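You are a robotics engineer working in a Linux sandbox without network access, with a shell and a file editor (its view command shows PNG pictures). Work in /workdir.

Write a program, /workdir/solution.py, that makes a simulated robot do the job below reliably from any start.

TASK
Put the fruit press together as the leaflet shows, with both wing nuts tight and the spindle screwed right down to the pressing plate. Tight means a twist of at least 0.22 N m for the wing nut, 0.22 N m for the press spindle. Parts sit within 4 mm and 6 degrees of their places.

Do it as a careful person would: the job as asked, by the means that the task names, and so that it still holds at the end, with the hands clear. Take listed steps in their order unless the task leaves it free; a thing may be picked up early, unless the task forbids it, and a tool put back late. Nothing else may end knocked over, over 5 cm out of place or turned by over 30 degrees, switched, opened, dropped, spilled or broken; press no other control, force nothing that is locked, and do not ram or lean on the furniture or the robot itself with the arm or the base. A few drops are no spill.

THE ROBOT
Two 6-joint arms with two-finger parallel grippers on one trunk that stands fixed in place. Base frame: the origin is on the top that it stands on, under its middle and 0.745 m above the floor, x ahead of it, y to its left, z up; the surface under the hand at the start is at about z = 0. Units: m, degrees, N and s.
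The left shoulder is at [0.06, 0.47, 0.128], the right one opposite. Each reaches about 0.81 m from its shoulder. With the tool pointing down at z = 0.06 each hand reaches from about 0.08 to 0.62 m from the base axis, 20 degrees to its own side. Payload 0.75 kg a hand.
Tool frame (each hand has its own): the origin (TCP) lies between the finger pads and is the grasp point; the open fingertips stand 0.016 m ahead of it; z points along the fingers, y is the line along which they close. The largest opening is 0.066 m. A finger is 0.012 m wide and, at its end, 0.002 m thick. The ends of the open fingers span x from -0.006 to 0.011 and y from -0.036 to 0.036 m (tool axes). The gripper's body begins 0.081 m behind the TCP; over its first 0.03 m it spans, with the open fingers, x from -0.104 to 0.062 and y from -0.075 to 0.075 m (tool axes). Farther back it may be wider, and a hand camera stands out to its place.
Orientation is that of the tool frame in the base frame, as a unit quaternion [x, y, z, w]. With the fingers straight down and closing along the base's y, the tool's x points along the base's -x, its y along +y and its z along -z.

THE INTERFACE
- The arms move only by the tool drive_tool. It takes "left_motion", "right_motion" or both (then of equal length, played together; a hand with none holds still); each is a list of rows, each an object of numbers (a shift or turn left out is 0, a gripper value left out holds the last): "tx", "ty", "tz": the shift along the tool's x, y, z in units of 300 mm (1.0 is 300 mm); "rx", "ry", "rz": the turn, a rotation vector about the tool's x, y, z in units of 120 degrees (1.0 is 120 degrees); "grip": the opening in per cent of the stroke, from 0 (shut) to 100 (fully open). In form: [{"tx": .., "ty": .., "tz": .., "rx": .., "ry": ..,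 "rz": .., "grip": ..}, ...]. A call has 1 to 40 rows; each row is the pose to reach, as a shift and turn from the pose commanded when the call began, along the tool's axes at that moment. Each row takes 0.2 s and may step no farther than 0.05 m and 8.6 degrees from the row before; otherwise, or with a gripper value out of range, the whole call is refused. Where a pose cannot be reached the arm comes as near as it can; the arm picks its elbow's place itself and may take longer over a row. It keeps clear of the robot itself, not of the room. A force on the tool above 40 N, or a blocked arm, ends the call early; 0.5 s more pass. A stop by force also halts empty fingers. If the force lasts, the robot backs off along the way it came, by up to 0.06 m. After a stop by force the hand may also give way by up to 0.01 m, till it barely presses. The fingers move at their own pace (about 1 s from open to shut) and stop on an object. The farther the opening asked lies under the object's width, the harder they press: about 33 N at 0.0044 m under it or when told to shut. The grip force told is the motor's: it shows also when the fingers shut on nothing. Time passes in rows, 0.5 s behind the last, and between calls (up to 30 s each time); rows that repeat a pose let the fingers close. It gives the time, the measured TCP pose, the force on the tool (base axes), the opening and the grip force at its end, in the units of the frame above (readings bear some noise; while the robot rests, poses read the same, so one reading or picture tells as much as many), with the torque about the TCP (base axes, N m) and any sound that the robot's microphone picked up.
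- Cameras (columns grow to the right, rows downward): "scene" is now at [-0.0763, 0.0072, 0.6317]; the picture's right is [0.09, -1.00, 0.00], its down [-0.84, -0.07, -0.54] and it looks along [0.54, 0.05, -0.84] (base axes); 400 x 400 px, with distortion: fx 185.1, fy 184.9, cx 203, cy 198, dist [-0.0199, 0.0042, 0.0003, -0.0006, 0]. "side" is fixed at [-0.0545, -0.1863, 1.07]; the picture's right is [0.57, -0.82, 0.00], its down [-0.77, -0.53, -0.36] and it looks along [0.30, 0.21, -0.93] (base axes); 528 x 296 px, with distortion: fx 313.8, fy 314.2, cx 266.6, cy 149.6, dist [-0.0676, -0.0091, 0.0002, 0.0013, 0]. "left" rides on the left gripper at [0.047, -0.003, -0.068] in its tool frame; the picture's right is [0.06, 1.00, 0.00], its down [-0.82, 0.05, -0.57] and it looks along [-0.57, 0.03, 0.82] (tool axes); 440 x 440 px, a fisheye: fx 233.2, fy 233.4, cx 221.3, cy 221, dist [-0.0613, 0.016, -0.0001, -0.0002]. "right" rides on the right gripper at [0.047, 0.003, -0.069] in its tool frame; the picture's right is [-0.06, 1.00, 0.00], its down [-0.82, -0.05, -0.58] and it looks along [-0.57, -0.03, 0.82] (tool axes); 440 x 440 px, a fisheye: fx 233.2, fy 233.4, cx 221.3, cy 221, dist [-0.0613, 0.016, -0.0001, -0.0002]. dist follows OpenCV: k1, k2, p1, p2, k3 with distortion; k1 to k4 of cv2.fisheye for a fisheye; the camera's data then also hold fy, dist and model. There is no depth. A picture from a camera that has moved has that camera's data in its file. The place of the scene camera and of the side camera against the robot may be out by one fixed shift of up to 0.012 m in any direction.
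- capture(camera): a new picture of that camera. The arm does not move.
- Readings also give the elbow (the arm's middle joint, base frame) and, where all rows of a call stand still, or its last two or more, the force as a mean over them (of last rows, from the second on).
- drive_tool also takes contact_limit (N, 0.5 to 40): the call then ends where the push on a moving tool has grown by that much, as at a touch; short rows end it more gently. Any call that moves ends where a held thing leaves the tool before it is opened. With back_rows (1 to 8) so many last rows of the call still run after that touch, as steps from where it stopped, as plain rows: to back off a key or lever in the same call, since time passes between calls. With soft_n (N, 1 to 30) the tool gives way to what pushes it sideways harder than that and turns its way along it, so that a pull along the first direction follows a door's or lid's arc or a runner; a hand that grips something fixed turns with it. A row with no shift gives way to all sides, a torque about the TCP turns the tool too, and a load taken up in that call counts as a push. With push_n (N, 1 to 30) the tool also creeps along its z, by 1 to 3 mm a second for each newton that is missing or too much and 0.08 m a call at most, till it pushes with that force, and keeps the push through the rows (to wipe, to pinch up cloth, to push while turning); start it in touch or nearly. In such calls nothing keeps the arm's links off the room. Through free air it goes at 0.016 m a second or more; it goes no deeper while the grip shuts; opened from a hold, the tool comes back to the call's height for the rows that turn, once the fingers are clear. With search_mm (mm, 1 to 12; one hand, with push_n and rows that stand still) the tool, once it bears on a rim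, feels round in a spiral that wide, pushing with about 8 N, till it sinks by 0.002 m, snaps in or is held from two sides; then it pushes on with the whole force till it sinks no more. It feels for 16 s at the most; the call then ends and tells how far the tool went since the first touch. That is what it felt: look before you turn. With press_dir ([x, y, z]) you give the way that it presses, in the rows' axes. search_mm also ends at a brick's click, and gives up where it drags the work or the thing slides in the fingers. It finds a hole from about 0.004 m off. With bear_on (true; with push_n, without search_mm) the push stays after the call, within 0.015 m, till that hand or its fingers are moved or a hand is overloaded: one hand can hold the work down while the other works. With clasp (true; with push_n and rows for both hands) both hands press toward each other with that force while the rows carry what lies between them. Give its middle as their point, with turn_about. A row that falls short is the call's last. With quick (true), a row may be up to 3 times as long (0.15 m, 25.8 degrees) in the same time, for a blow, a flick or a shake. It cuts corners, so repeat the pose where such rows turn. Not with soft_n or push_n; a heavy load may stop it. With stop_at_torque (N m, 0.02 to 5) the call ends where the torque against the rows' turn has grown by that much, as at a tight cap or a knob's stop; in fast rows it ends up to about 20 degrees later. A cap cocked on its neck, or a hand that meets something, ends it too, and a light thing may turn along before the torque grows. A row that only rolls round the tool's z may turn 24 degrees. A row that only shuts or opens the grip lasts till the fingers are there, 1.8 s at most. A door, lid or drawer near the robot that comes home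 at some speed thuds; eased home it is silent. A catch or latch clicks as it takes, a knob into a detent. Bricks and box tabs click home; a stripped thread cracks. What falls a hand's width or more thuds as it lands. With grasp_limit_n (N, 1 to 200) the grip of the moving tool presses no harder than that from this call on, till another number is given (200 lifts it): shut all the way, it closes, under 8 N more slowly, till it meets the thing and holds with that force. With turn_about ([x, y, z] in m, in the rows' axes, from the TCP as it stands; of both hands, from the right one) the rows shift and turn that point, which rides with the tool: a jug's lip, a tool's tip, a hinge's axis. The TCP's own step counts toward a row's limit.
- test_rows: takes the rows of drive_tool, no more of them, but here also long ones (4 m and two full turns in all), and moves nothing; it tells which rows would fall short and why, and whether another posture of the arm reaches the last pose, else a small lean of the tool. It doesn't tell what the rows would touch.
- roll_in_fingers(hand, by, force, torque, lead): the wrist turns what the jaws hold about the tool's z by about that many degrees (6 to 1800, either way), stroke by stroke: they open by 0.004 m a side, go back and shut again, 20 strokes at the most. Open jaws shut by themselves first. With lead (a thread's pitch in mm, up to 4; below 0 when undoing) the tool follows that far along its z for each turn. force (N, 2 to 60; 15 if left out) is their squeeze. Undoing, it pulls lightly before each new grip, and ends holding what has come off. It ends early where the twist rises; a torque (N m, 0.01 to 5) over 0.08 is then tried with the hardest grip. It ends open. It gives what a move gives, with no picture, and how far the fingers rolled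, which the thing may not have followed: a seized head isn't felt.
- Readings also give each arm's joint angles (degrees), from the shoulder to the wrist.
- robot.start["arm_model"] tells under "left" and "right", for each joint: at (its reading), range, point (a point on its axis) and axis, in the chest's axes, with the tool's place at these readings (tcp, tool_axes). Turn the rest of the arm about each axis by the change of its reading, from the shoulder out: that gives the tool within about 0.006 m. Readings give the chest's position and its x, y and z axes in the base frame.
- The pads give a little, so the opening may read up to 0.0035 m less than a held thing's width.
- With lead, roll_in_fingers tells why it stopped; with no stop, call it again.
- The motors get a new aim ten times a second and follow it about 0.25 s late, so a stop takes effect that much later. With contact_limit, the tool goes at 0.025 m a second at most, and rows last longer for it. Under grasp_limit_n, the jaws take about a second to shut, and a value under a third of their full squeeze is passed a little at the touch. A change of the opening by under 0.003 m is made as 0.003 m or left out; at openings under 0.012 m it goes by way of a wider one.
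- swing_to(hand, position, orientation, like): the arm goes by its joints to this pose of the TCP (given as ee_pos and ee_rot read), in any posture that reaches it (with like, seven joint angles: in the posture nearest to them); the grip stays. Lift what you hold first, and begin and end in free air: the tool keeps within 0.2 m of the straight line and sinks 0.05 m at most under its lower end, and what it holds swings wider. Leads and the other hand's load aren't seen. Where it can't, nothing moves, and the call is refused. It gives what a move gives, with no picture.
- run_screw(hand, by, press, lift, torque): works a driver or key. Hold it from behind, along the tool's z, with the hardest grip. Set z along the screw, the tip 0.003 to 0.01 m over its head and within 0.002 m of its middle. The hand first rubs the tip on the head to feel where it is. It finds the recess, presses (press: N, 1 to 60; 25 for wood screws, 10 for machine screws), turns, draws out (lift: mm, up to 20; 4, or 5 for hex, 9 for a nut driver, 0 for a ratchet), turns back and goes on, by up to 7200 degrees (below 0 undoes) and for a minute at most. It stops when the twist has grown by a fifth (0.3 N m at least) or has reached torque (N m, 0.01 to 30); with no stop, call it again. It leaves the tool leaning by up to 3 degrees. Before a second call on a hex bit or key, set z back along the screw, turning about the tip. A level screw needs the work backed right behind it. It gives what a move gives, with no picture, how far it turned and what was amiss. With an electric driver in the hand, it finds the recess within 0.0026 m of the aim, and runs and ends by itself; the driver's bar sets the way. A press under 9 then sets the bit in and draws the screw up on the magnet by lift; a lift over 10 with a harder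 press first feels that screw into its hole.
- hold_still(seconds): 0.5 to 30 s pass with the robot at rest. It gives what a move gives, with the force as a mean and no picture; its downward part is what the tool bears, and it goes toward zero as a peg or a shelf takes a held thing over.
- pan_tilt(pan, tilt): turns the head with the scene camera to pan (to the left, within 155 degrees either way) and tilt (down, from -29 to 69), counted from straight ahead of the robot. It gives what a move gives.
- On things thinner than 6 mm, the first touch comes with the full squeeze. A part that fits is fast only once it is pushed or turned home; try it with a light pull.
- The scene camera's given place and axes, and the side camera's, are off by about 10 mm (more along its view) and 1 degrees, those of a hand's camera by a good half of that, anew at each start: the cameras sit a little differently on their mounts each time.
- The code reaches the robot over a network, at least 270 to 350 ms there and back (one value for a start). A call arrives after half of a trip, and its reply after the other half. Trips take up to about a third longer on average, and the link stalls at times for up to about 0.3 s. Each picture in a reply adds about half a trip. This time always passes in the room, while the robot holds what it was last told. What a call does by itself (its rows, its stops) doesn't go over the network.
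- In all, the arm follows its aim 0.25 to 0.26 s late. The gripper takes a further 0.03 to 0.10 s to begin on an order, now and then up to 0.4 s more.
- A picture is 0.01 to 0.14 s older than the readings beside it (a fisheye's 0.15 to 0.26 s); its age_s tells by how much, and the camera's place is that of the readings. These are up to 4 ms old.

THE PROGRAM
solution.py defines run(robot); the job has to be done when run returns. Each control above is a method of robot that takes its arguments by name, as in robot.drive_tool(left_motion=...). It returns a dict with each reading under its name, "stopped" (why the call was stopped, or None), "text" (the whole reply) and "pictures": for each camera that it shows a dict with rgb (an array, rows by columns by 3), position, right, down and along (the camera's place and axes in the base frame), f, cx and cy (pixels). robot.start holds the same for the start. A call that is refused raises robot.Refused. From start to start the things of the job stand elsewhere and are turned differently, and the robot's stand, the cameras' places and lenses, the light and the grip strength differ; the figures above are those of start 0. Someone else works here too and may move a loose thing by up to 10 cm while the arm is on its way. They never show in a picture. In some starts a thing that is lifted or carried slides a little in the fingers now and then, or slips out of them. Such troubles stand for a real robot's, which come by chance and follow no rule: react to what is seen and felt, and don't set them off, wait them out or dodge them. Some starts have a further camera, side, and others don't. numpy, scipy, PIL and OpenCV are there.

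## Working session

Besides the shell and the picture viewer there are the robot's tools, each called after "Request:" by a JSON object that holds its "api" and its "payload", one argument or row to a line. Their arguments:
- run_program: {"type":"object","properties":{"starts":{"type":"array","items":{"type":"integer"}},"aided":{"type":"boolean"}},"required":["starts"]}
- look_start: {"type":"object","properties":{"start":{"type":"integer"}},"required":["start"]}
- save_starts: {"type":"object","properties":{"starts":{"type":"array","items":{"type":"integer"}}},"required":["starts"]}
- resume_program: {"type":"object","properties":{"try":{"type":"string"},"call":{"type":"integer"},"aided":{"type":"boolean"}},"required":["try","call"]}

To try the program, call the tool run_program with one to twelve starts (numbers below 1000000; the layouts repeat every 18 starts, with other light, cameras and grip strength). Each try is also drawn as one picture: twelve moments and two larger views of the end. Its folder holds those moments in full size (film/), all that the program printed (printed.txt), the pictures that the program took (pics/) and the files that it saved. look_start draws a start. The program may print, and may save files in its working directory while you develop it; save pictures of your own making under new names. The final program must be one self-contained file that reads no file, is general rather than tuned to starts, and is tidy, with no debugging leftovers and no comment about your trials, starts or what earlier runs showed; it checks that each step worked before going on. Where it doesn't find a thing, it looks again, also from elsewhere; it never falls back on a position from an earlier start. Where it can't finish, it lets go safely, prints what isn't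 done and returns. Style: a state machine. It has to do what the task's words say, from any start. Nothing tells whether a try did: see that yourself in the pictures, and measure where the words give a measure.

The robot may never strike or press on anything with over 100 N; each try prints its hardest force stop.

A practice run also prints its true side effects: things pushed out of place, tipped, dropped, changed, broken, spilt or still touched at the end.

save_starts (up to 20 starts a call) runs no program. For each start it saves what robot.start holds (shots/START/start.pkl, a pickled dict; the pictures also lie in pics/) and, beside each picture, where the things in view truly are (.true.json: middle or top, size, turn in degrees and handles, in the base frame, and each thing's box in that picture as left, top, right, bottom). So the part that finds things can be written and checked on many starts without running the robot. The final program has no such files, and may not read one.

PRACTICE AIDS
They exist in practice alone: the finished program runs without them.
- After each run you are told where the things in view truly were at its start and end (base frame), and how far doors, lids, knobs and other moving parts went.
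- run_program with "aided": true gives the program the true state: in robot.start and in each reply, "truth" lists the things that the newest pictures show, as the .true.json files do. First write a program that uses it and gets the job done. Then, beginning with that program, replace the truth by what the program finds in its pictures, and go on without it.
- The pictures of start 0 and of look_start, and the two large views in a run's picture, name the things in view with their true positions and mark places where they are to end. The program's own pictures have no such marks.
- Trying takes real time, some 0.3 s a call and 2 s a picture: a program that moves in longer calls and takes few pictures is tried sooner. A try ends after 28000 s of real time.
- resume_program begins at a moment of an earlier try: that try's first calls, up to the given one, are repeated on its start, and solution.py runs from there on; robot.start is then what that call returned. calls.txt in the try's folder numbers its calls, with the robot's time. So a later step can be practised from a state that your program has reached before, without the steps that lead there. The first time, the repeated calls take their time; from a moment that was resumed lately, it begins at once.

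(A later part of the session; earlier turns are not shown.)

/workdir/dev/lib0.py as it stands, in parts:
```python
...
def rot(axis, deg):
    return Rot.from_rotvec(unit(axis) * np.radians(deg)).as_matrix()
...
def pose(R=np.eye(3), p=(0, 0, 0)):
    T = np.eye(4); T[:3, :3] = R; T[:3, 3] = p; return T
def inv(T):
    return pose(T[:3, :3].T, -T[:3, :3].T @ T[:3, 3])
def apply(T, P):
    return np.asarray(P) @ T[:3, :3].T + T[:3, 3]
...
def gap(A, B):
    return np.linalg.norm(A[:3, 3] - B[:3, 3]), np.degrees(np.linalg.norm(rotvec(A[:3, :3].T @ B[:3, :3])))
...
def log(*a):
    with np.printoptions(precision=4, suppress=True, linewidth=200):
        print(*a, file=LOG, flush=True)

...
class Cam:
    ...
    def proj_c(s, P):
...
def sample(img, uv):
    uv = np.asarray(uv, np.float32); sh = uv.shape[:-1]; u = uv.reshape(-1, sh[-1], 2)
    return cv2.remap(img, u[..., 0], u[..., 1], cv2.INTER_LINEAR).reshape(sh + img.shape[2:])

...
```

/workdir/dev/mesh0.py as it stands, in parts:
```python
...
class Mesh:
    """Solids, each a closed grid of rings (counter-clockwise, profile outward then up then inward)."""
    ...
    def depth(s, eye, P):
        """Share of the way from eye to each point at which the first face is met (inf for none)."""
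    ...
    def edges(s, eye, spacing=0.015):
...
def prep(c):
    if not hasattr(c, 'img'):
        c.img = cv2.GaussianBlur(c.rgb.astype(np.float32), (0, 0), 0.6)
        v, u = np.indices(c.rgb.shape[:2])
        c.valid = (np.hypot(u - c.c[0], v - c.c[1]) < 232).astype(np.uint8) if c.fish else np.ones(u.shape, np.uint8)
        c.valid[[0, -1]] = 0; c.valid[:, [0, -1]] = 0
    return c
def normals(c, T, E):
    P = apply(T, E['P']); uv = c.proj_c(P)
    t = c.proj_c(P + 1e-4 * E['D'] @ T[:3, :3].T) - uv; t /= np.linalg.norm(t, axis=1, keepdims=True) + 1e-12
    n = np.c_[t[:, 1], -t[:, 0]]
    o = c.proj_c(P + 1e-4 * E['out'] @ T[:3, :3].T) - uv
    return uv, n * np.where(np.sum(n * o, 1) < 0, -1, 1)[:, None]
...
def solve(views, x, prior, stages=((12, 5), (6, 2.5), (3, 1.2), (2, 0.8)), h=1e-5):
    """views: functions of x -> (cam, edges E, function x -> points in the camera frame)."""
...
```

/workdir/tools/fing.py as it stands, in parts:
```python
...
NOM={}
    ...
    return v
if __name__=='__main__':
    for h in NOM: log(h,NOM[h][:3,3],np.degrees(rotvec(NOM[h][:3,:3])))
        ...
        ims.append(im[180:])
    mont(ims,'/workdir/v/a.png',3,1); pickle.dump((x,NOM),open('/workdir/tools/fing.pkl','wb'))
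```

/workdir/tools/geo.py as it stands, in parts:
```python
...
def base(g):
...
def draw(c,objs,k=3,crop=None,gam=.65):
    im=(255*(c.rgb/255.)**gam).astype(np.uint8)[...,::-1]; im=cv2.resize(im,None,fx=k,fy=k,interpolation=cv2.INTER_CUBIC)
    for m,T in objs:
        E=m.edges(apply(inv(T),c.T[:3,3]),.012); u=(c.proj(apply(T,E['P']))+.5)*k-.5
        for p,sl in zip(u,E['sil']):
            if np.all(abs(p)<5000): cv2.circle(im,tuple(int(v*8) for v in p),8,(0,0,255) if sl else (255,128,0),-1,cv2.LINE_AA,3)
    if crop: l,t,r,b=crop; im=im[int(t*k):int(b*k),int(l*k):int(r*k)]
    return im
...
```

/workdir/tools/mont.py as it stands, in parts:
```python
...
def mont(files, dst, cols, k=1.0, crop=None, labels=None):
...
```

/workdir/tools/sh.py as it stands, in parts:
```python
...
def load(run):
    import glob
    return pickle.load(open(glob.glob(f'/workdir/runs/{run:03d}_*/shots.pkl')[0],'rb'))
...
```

View /workdir/v/a.png

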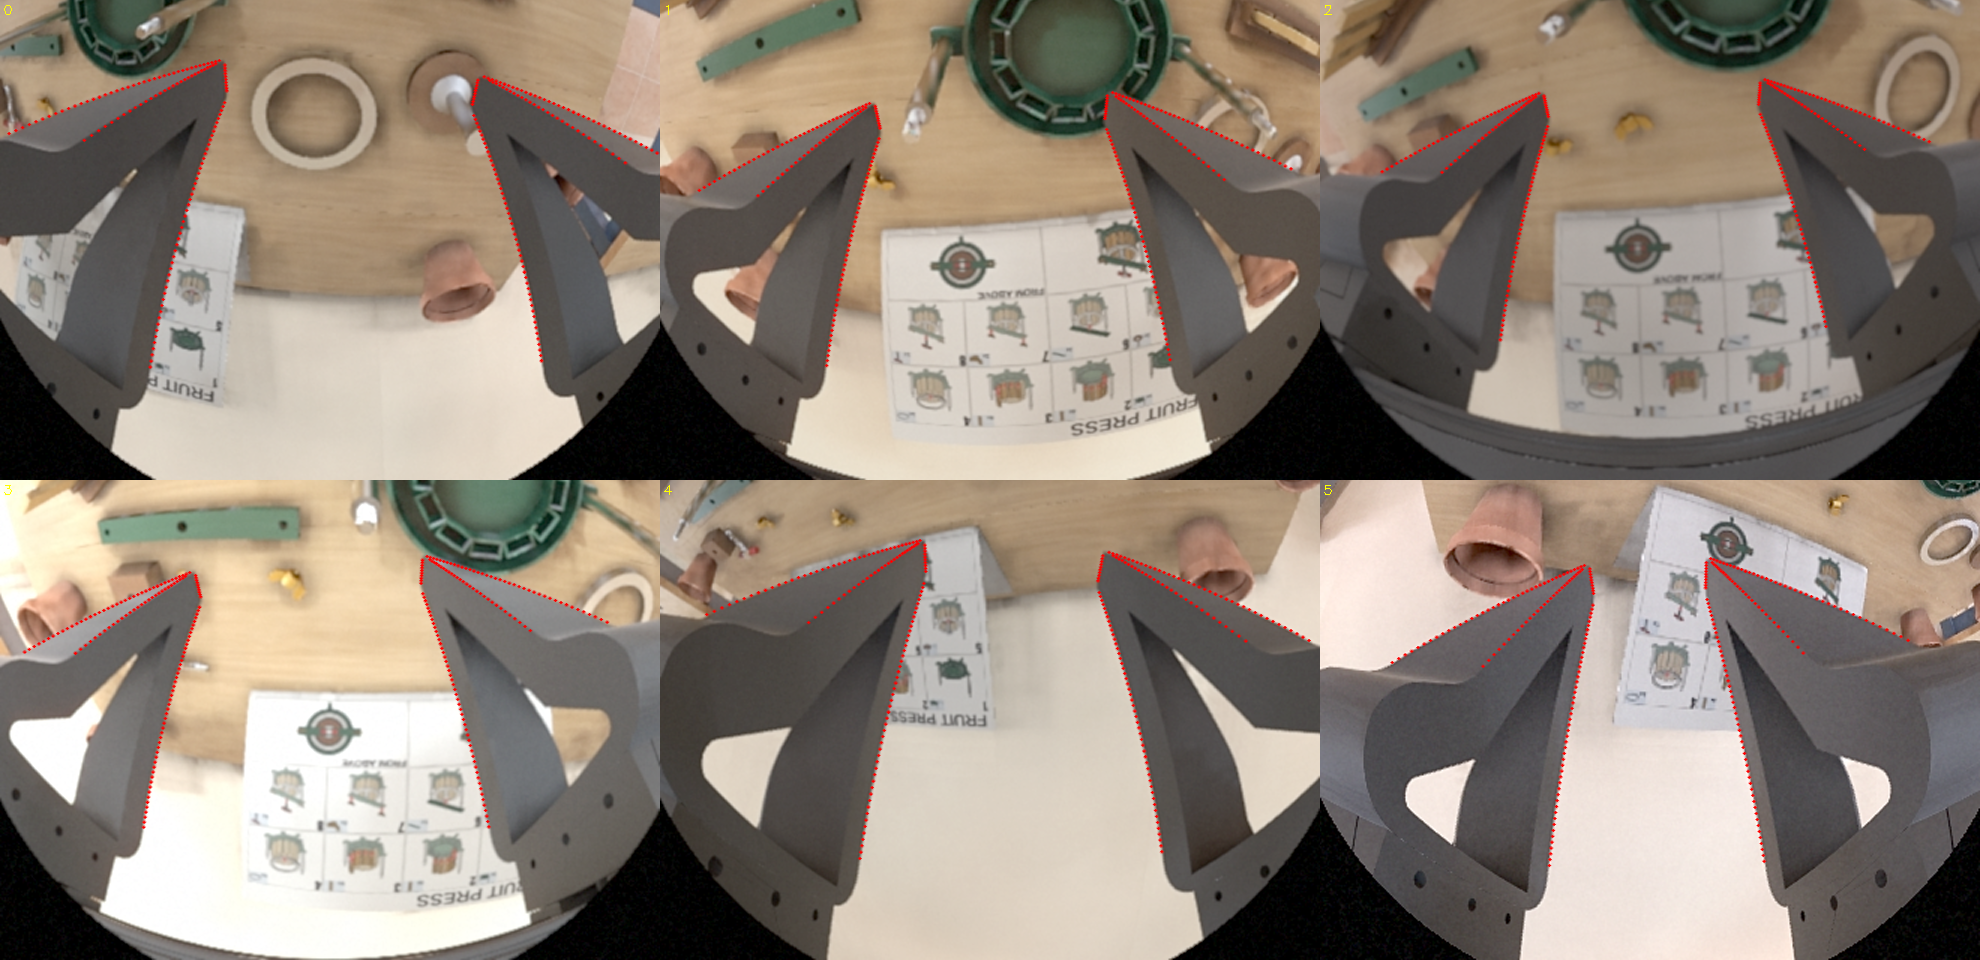

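```bash
cd /workdir
cat > tools/bfit.py <<'E'
from fing import *
XF=pickle.load(open('/workdir/tools/fing.pkl','rb'))[0]; FF=XF[:15].reshape(5,3)
MOUNT0={'left':NOM['left']@se3(XF[15:21]),'right':NOM['right']@se3(XF[21:27])}
def finger_mask(c,M,op):
    prep(c); t=np.linspace(0,1,12)[:,None]
    for sg in(1,-1):
        V=FF*[1,sg,1]+[0,sg*op/2,0]
        up=c.proj_c(apply(inv(M),V[0]+t*.85*(V[2]-V[0]))); inner=c.proj_c(apply(inv(M),V[1]+t*(V[3]-V[1])))
        poly=np.r_[up[::-1],inner,[[inner[-1,0],460],[220+sg*400,460],[220+sg*400,up[-1,1]-25]]].astype(np.int32)
        cv2.fillPoly(c.valid,[poly],0); cv2.polylines(c.valid,[poly],True,0,5)
def shot(s,M=None):
    M=MOUNT0[s['hand']] if M is None else M
    c=Cam(s['pic'],s['T']@M); finger_mask(c,M,s['open']); c.s=s; c.M=M; return c
GREEN=np.array([-.75,1,0])
def base_edges(m,eye,c=None,spacing=.015):
    E=m.edges(eye,spacing); P=E['P']
    free=E['sil']&~np.isfinite(m.depth(eye,P+7e-4*E['out']))
    top1,top2=E['N1'][:,2]>.9,E['N2'][:,2]>.9; top=(top1&(E['c1']>0))|(top2&(E['c2']>0))
    steel=np.isin(E['part'],(13,14,16,17))
    E['out']=np.where(top[:,None],np.where(top1[:,None],E['N2'],E['N1']),E['out'])
    E['cue']=np.where(steel[:,None],0,np.where(free[:,None],GREEN,[0,1,0.]))
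    E['w']=np.where(steel,1.,np.where(free,1.,np.where(top,.5,0))); E['free']=free&~steel
    return pick(E,E['w']>0)
def pick(E,k): return {a:b[k] for a,b in E.items()}
def coarse(c,T,E,span=.03,step=.003):
    prep(c); uv,n=normals(c,T,E); g=np.arange(-span,span+1e-9,step); best=(-1,)
    im=cv2.GaussianBlur(c.img@E['cue'][0].astype(np.float32),(0,0),2); gx,gy=[cv2.Sobel(im,cv2.CV_32F,a,1-a)*c.valid for a in(1,0)]
    d=np.stack(np.meshgrid(g,g,[0]),-1).reshape(-1,1,3); U=c.proj_c(apply(T,E['P']+d))
    sc=np.tanh(-(sample(gx,U)*n[:,0]+sample(gy,U)*n[:,1])/30).sum(1)
    return d[sc.argmax(),0]
if __name__=='__main__':
    S4,S5=load(4),load(5)
    C=[shot(S4[i]) for i in(4,5,6,7,8,9,10,11,12,13,41,42)]+[shot(S5[i]) for i in(0,10,19,20,21,22,24,25,6,7)]
    g=dict(G); m=Mesh(base(g)); B=pose(rot(Z,-2),(.311,.061,0)); Ts=[]
    for c in C:
        T0=inv(c.T)@B; E=base_edges(m,inv(T0)[:3,3]); d=coarse(c,T0,pick(E,E['free']))
        def v(x):
            T=T0@se3(x); E=base_edges(m,inv(T)[:3,3])
            if only: E=pick(E,E['free'])
            return c,T,E,lambda x:apply(T0@se3(x),E['P'])
        pr=lambda x:x/np.array([.02]*3+[.04]*3)
        only=True; x,sc,_=solve([v],np.r_[d,0,0,0],pr,((14,6),(8,3),(4,2)))
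        only=False; x,sc,_=solve([v],x,pr,((4,2),(3,1.2)))
        Ts.append(T0@se3(x)); log(c.s['hand'],sc.round(2),(x[:3]*1e3).round(1),np.degrees(x[3:]).round(1))
    keys=[k for k in g if k not in('R','H')]
    for rep in range(3):
        g0=np.array([g[k] for k in keys]); m0=Mesh(base(g)); dA=[];dB=[]
        for k in keys:
            m1=Mesh(base({**g,k:g[k]+1e-5})); dA.append((m1.allA-m0.allA)/1e-5); dB.append((m1.allB-m0.allB)/1e-5)
        dA,dB=np.array(dA),np.array(dB); n=len(keys)
        def mk(i):
            def v(x):
                T=Ts[i]@se3(x[n+6*i:n+6*i+6]); E=base_edges(m0,inv(T)[:3,3]); e=m0.idx[E['e']]
                dP=dA[:,e]*(1-E['t'])[:,None]+dB[:,e]*E['t'][:,None]; P0=E['P']; E['P']=P0+np.tensordot(x[:n],dP,1)
                return C[i],T,E,lambda x:apply(Ts[i]@se3(x[n+6*i:n+6*i+6]),P0+np.tensordot(x[:n],dP,1))
            return v
        x,sc,cov=solve([mk(i) for i in range(len(C))],np.zeros(n+6*len(C)),lambda x:x/np.r_[[.003]*n,np.tile([.02]*3+[.04]*3,len(C))],((5,2),(3,1.2)) if rep==0 else((3,1),))
        g.update(zip(keys,g0+x[:n])); Ts=[T@se3(x[n+6*i:n+6*i+6]) for i,T in enumerate(Ts)]
        log(' '.join('%s=%.1f'%(k,g[k]*1e3) for k in g)); log(sc.round(2))
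    pickle.dump((g,Ts),open('/workdir/tools/bfit.pkl','wb')); m=Mesh(base(g))
    mont([draw(C[i],[(m,C[i].T@Ts[i])],2,(0,0,440,260)) for i in (2,3,9,10,15,17)],'/workdir/v/a.png',2,1)
E
cd tools; time python3 bfit.py
```

```text
left [0.52] [15.2 -0.2 -4.6] [ 2.7 -1.3  0.6]
left [0.53] [14.5 -1.3 -4.9] [ 1.9 -1.4  0.3]
left [0.51] [12.9 -4.6 -3.3] [ 2.3 -1.6 -0.3]
left [0.46] [12.1 -5.9 -2.6] [ 2.2 -1.4 -0.4]
left [0.52] [14.4 -2.3 -4.4] [ 2.2 -1.5  0.3]
left [0.42] [11.  -2.  -6.7] [ 3.  -0.2 -0.2]
left [0.5] [10.8 -3.4 -6.8] [ 1.1 -0.6  0.6]
left [0.39] [12.  -1.2 -5.5] [ 4.  -0.4 -0.4]
left [0.31] [  9.5  -8.4 -14.5] [ 2.2 -2.4  0.9]
left [0.33] [  5.8 -17.5 -13.6] [ 1.6 -1.7  0.3]
right [0.38] [  0.7 -15.2   0.4] [-2.   1.2  2.8]
right [0.61] [  6.1 -17.   -3. ] [-1.   1.6  2.7]
left [0.36] [  7.5 -15.8 -48.5] [ 4.4  0.7 -0.2]
right [0.33] [-20.3  -2.6  -4.2] [ 1.  -0.4 -0.9]
right [0.42] [ 11.9 -13.6  -6.3] [-1.8  0.   0.2]
right [0.33] [ 17.5 -10.3  -7.8] [-2.   0.7 -0.3]
right [0.41] [ 13.9  -0.5 -10.8] [-1.2  2.3 -2.6]
right [0.24] [22.9 -6.8 15.7] [-0.1 -0.3  0.9]
right [0.35] [ 27.5 -17.   -9.2] [-0.1  2.4  1.3]
right [0.27] [ 32.8 -12.4 -11.2] [-2.4  0.  -2. ]
left [0.31] [ 26.1 -18.8 -28.5] [ 2.5 -0.  -1.3]
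left [0.18] [11.7 -8.9  3.4] [ 0.6  1.8 -0.2]
R=90.0 Ri=86.1 H=40.0 H0=23.7 Rs=60.8 sa=30.7 sb=17.5 sai=24.6 sbi=11.2 Hs=43.0 floor=20.0 post=103.2 pr=7.3 ph=153.8 sr=3.6 sh=175.4 lug=118.3 lw=26.6 lz=22.9 sp=109.7 spr=7.1 spz=20.5
[0.63 0.64 0.64 0.61 0.63 0.51 0.64 0.46 0.39 0.42 0.53 0.69 0.44 0.32 0.45 0.4  0.43 0.22 0.46 0.33 0.34 0.16]
R=90.0 Ri=86.0 H=40.0 H0=25.3 Rs=60.7 sa=30.5 sb=17.5 sai=24.5 sbi=11.2 Hs=43.2 floor=20.0 post=103.7 pr=7.4 ph=153.4 sr=3.7 sh=174.7 lug=118.3 lw=26.6 lz=22.9 sp=110.3 spr=7.1 spz=18.7
[0.64 0.65 0.65 0.62 0.64 0.54 0.65 0.47 0.4  0.45 0.56 0.69 0.46 0.31 0.48 0.42 0.44 0.23 0.48 0.34 0.35 0.19]
R=90.0 Ri=86.0 H=40.0 H0=25.9 Rs=60.7 sa=30.5 sb=17.4 sai=24.5 sbi=11.2 Hs=43.2 floor=20.0 post=103.9 pr=7.4 ph=153.3 sr=4.1 sh=173.7 lug=118.3 lw=26.6 lz=22.9 sp=110.5 spr=7.0 spz=18.1
[0.65 0.66 0.66 0.62 0.65 0.56 0.66 0.48 0.4  0.44 0.59 0.69 0.46 0.3  0.49 0.43 0.44 0.23 0.47 0.36 0.35 0.25]
real	0m7.654s
user	0m10.742s
sys	0m0.367s
```

View /workdir/v/a.png

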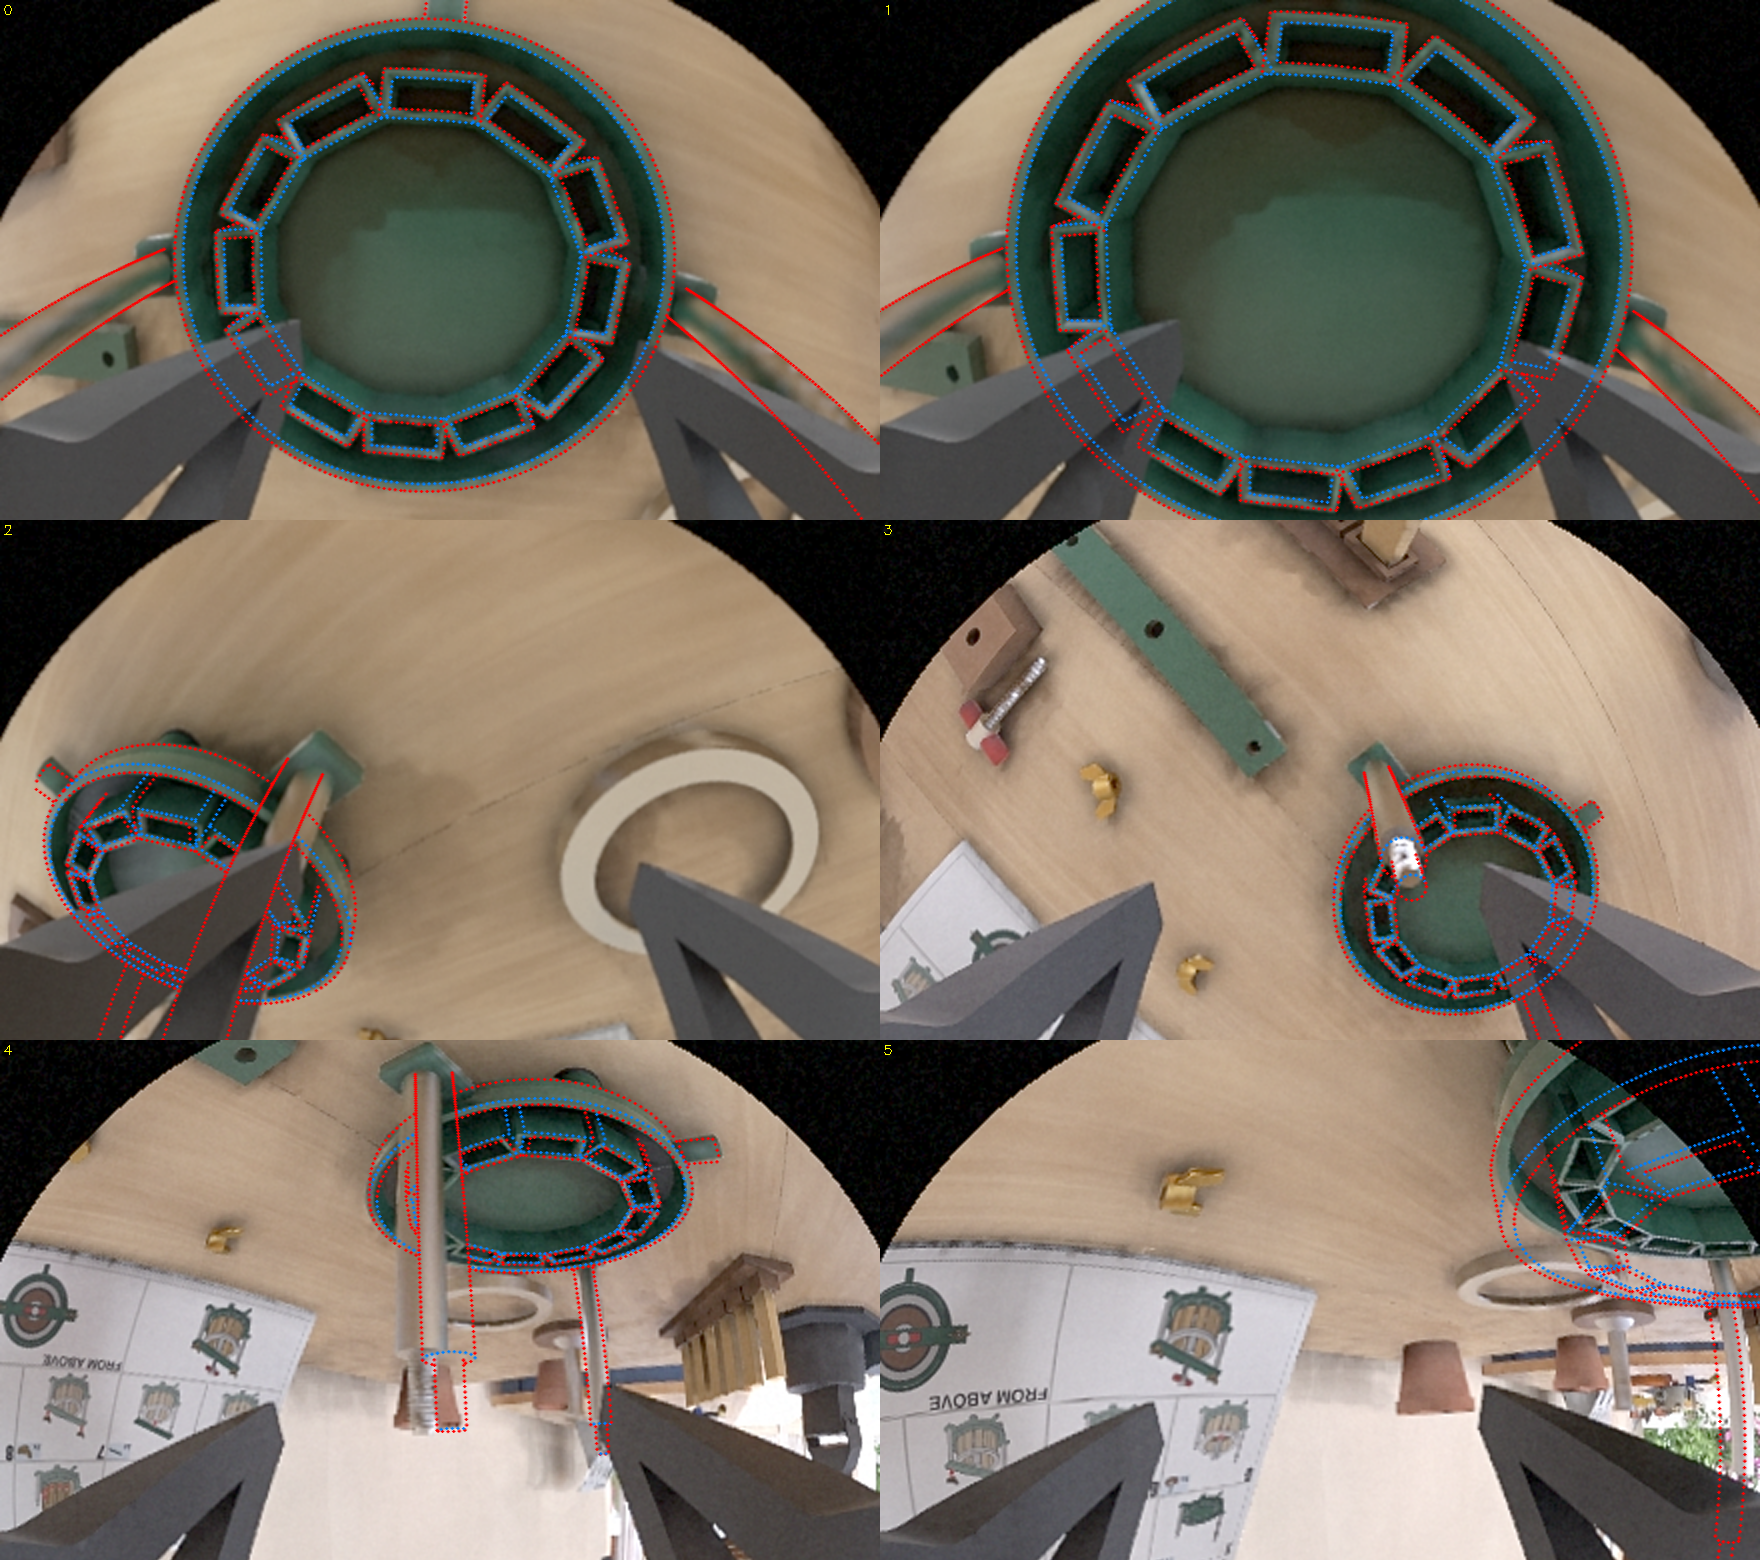

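```bash
cd /workdir; python3 - <<'E'
import sys; sys.path.insert(0,'tools')
from bfit import *
S4,S5=load(4),load(5)
def cr(s,l,t,w,h,k,flip=False):
    im=(255*(s['pic']['rgb']/255.)**.75).astype(np.uint8)[t:t+h,l:l+w,::-1]
    if flip: im=im[::-1,::-1]
    return cv2.resize(im,None,fx=k,fy=k,interpolation=cv2.INTER_CUBIC)
mont([cr(S4[21],130,50,200,150,3.3),cr(S4[40],120,30,200,150,3.3),cr(S5[9],140,20,200,150,3.3,1),cr(S5[20],300,70,133,100,5,1),cr(S5[20],160,110,133,100,5,1),cr(S4[19],150,130,200,150,3.3,1),cr(S5[7],240,0,200,150,3.3,1),cr(S5[22],90,30,133,100,5,1),cr(S4[38],120,60,200,150,3.3)],'v/a.png',3,1)
E
```

```text
(no output)
```

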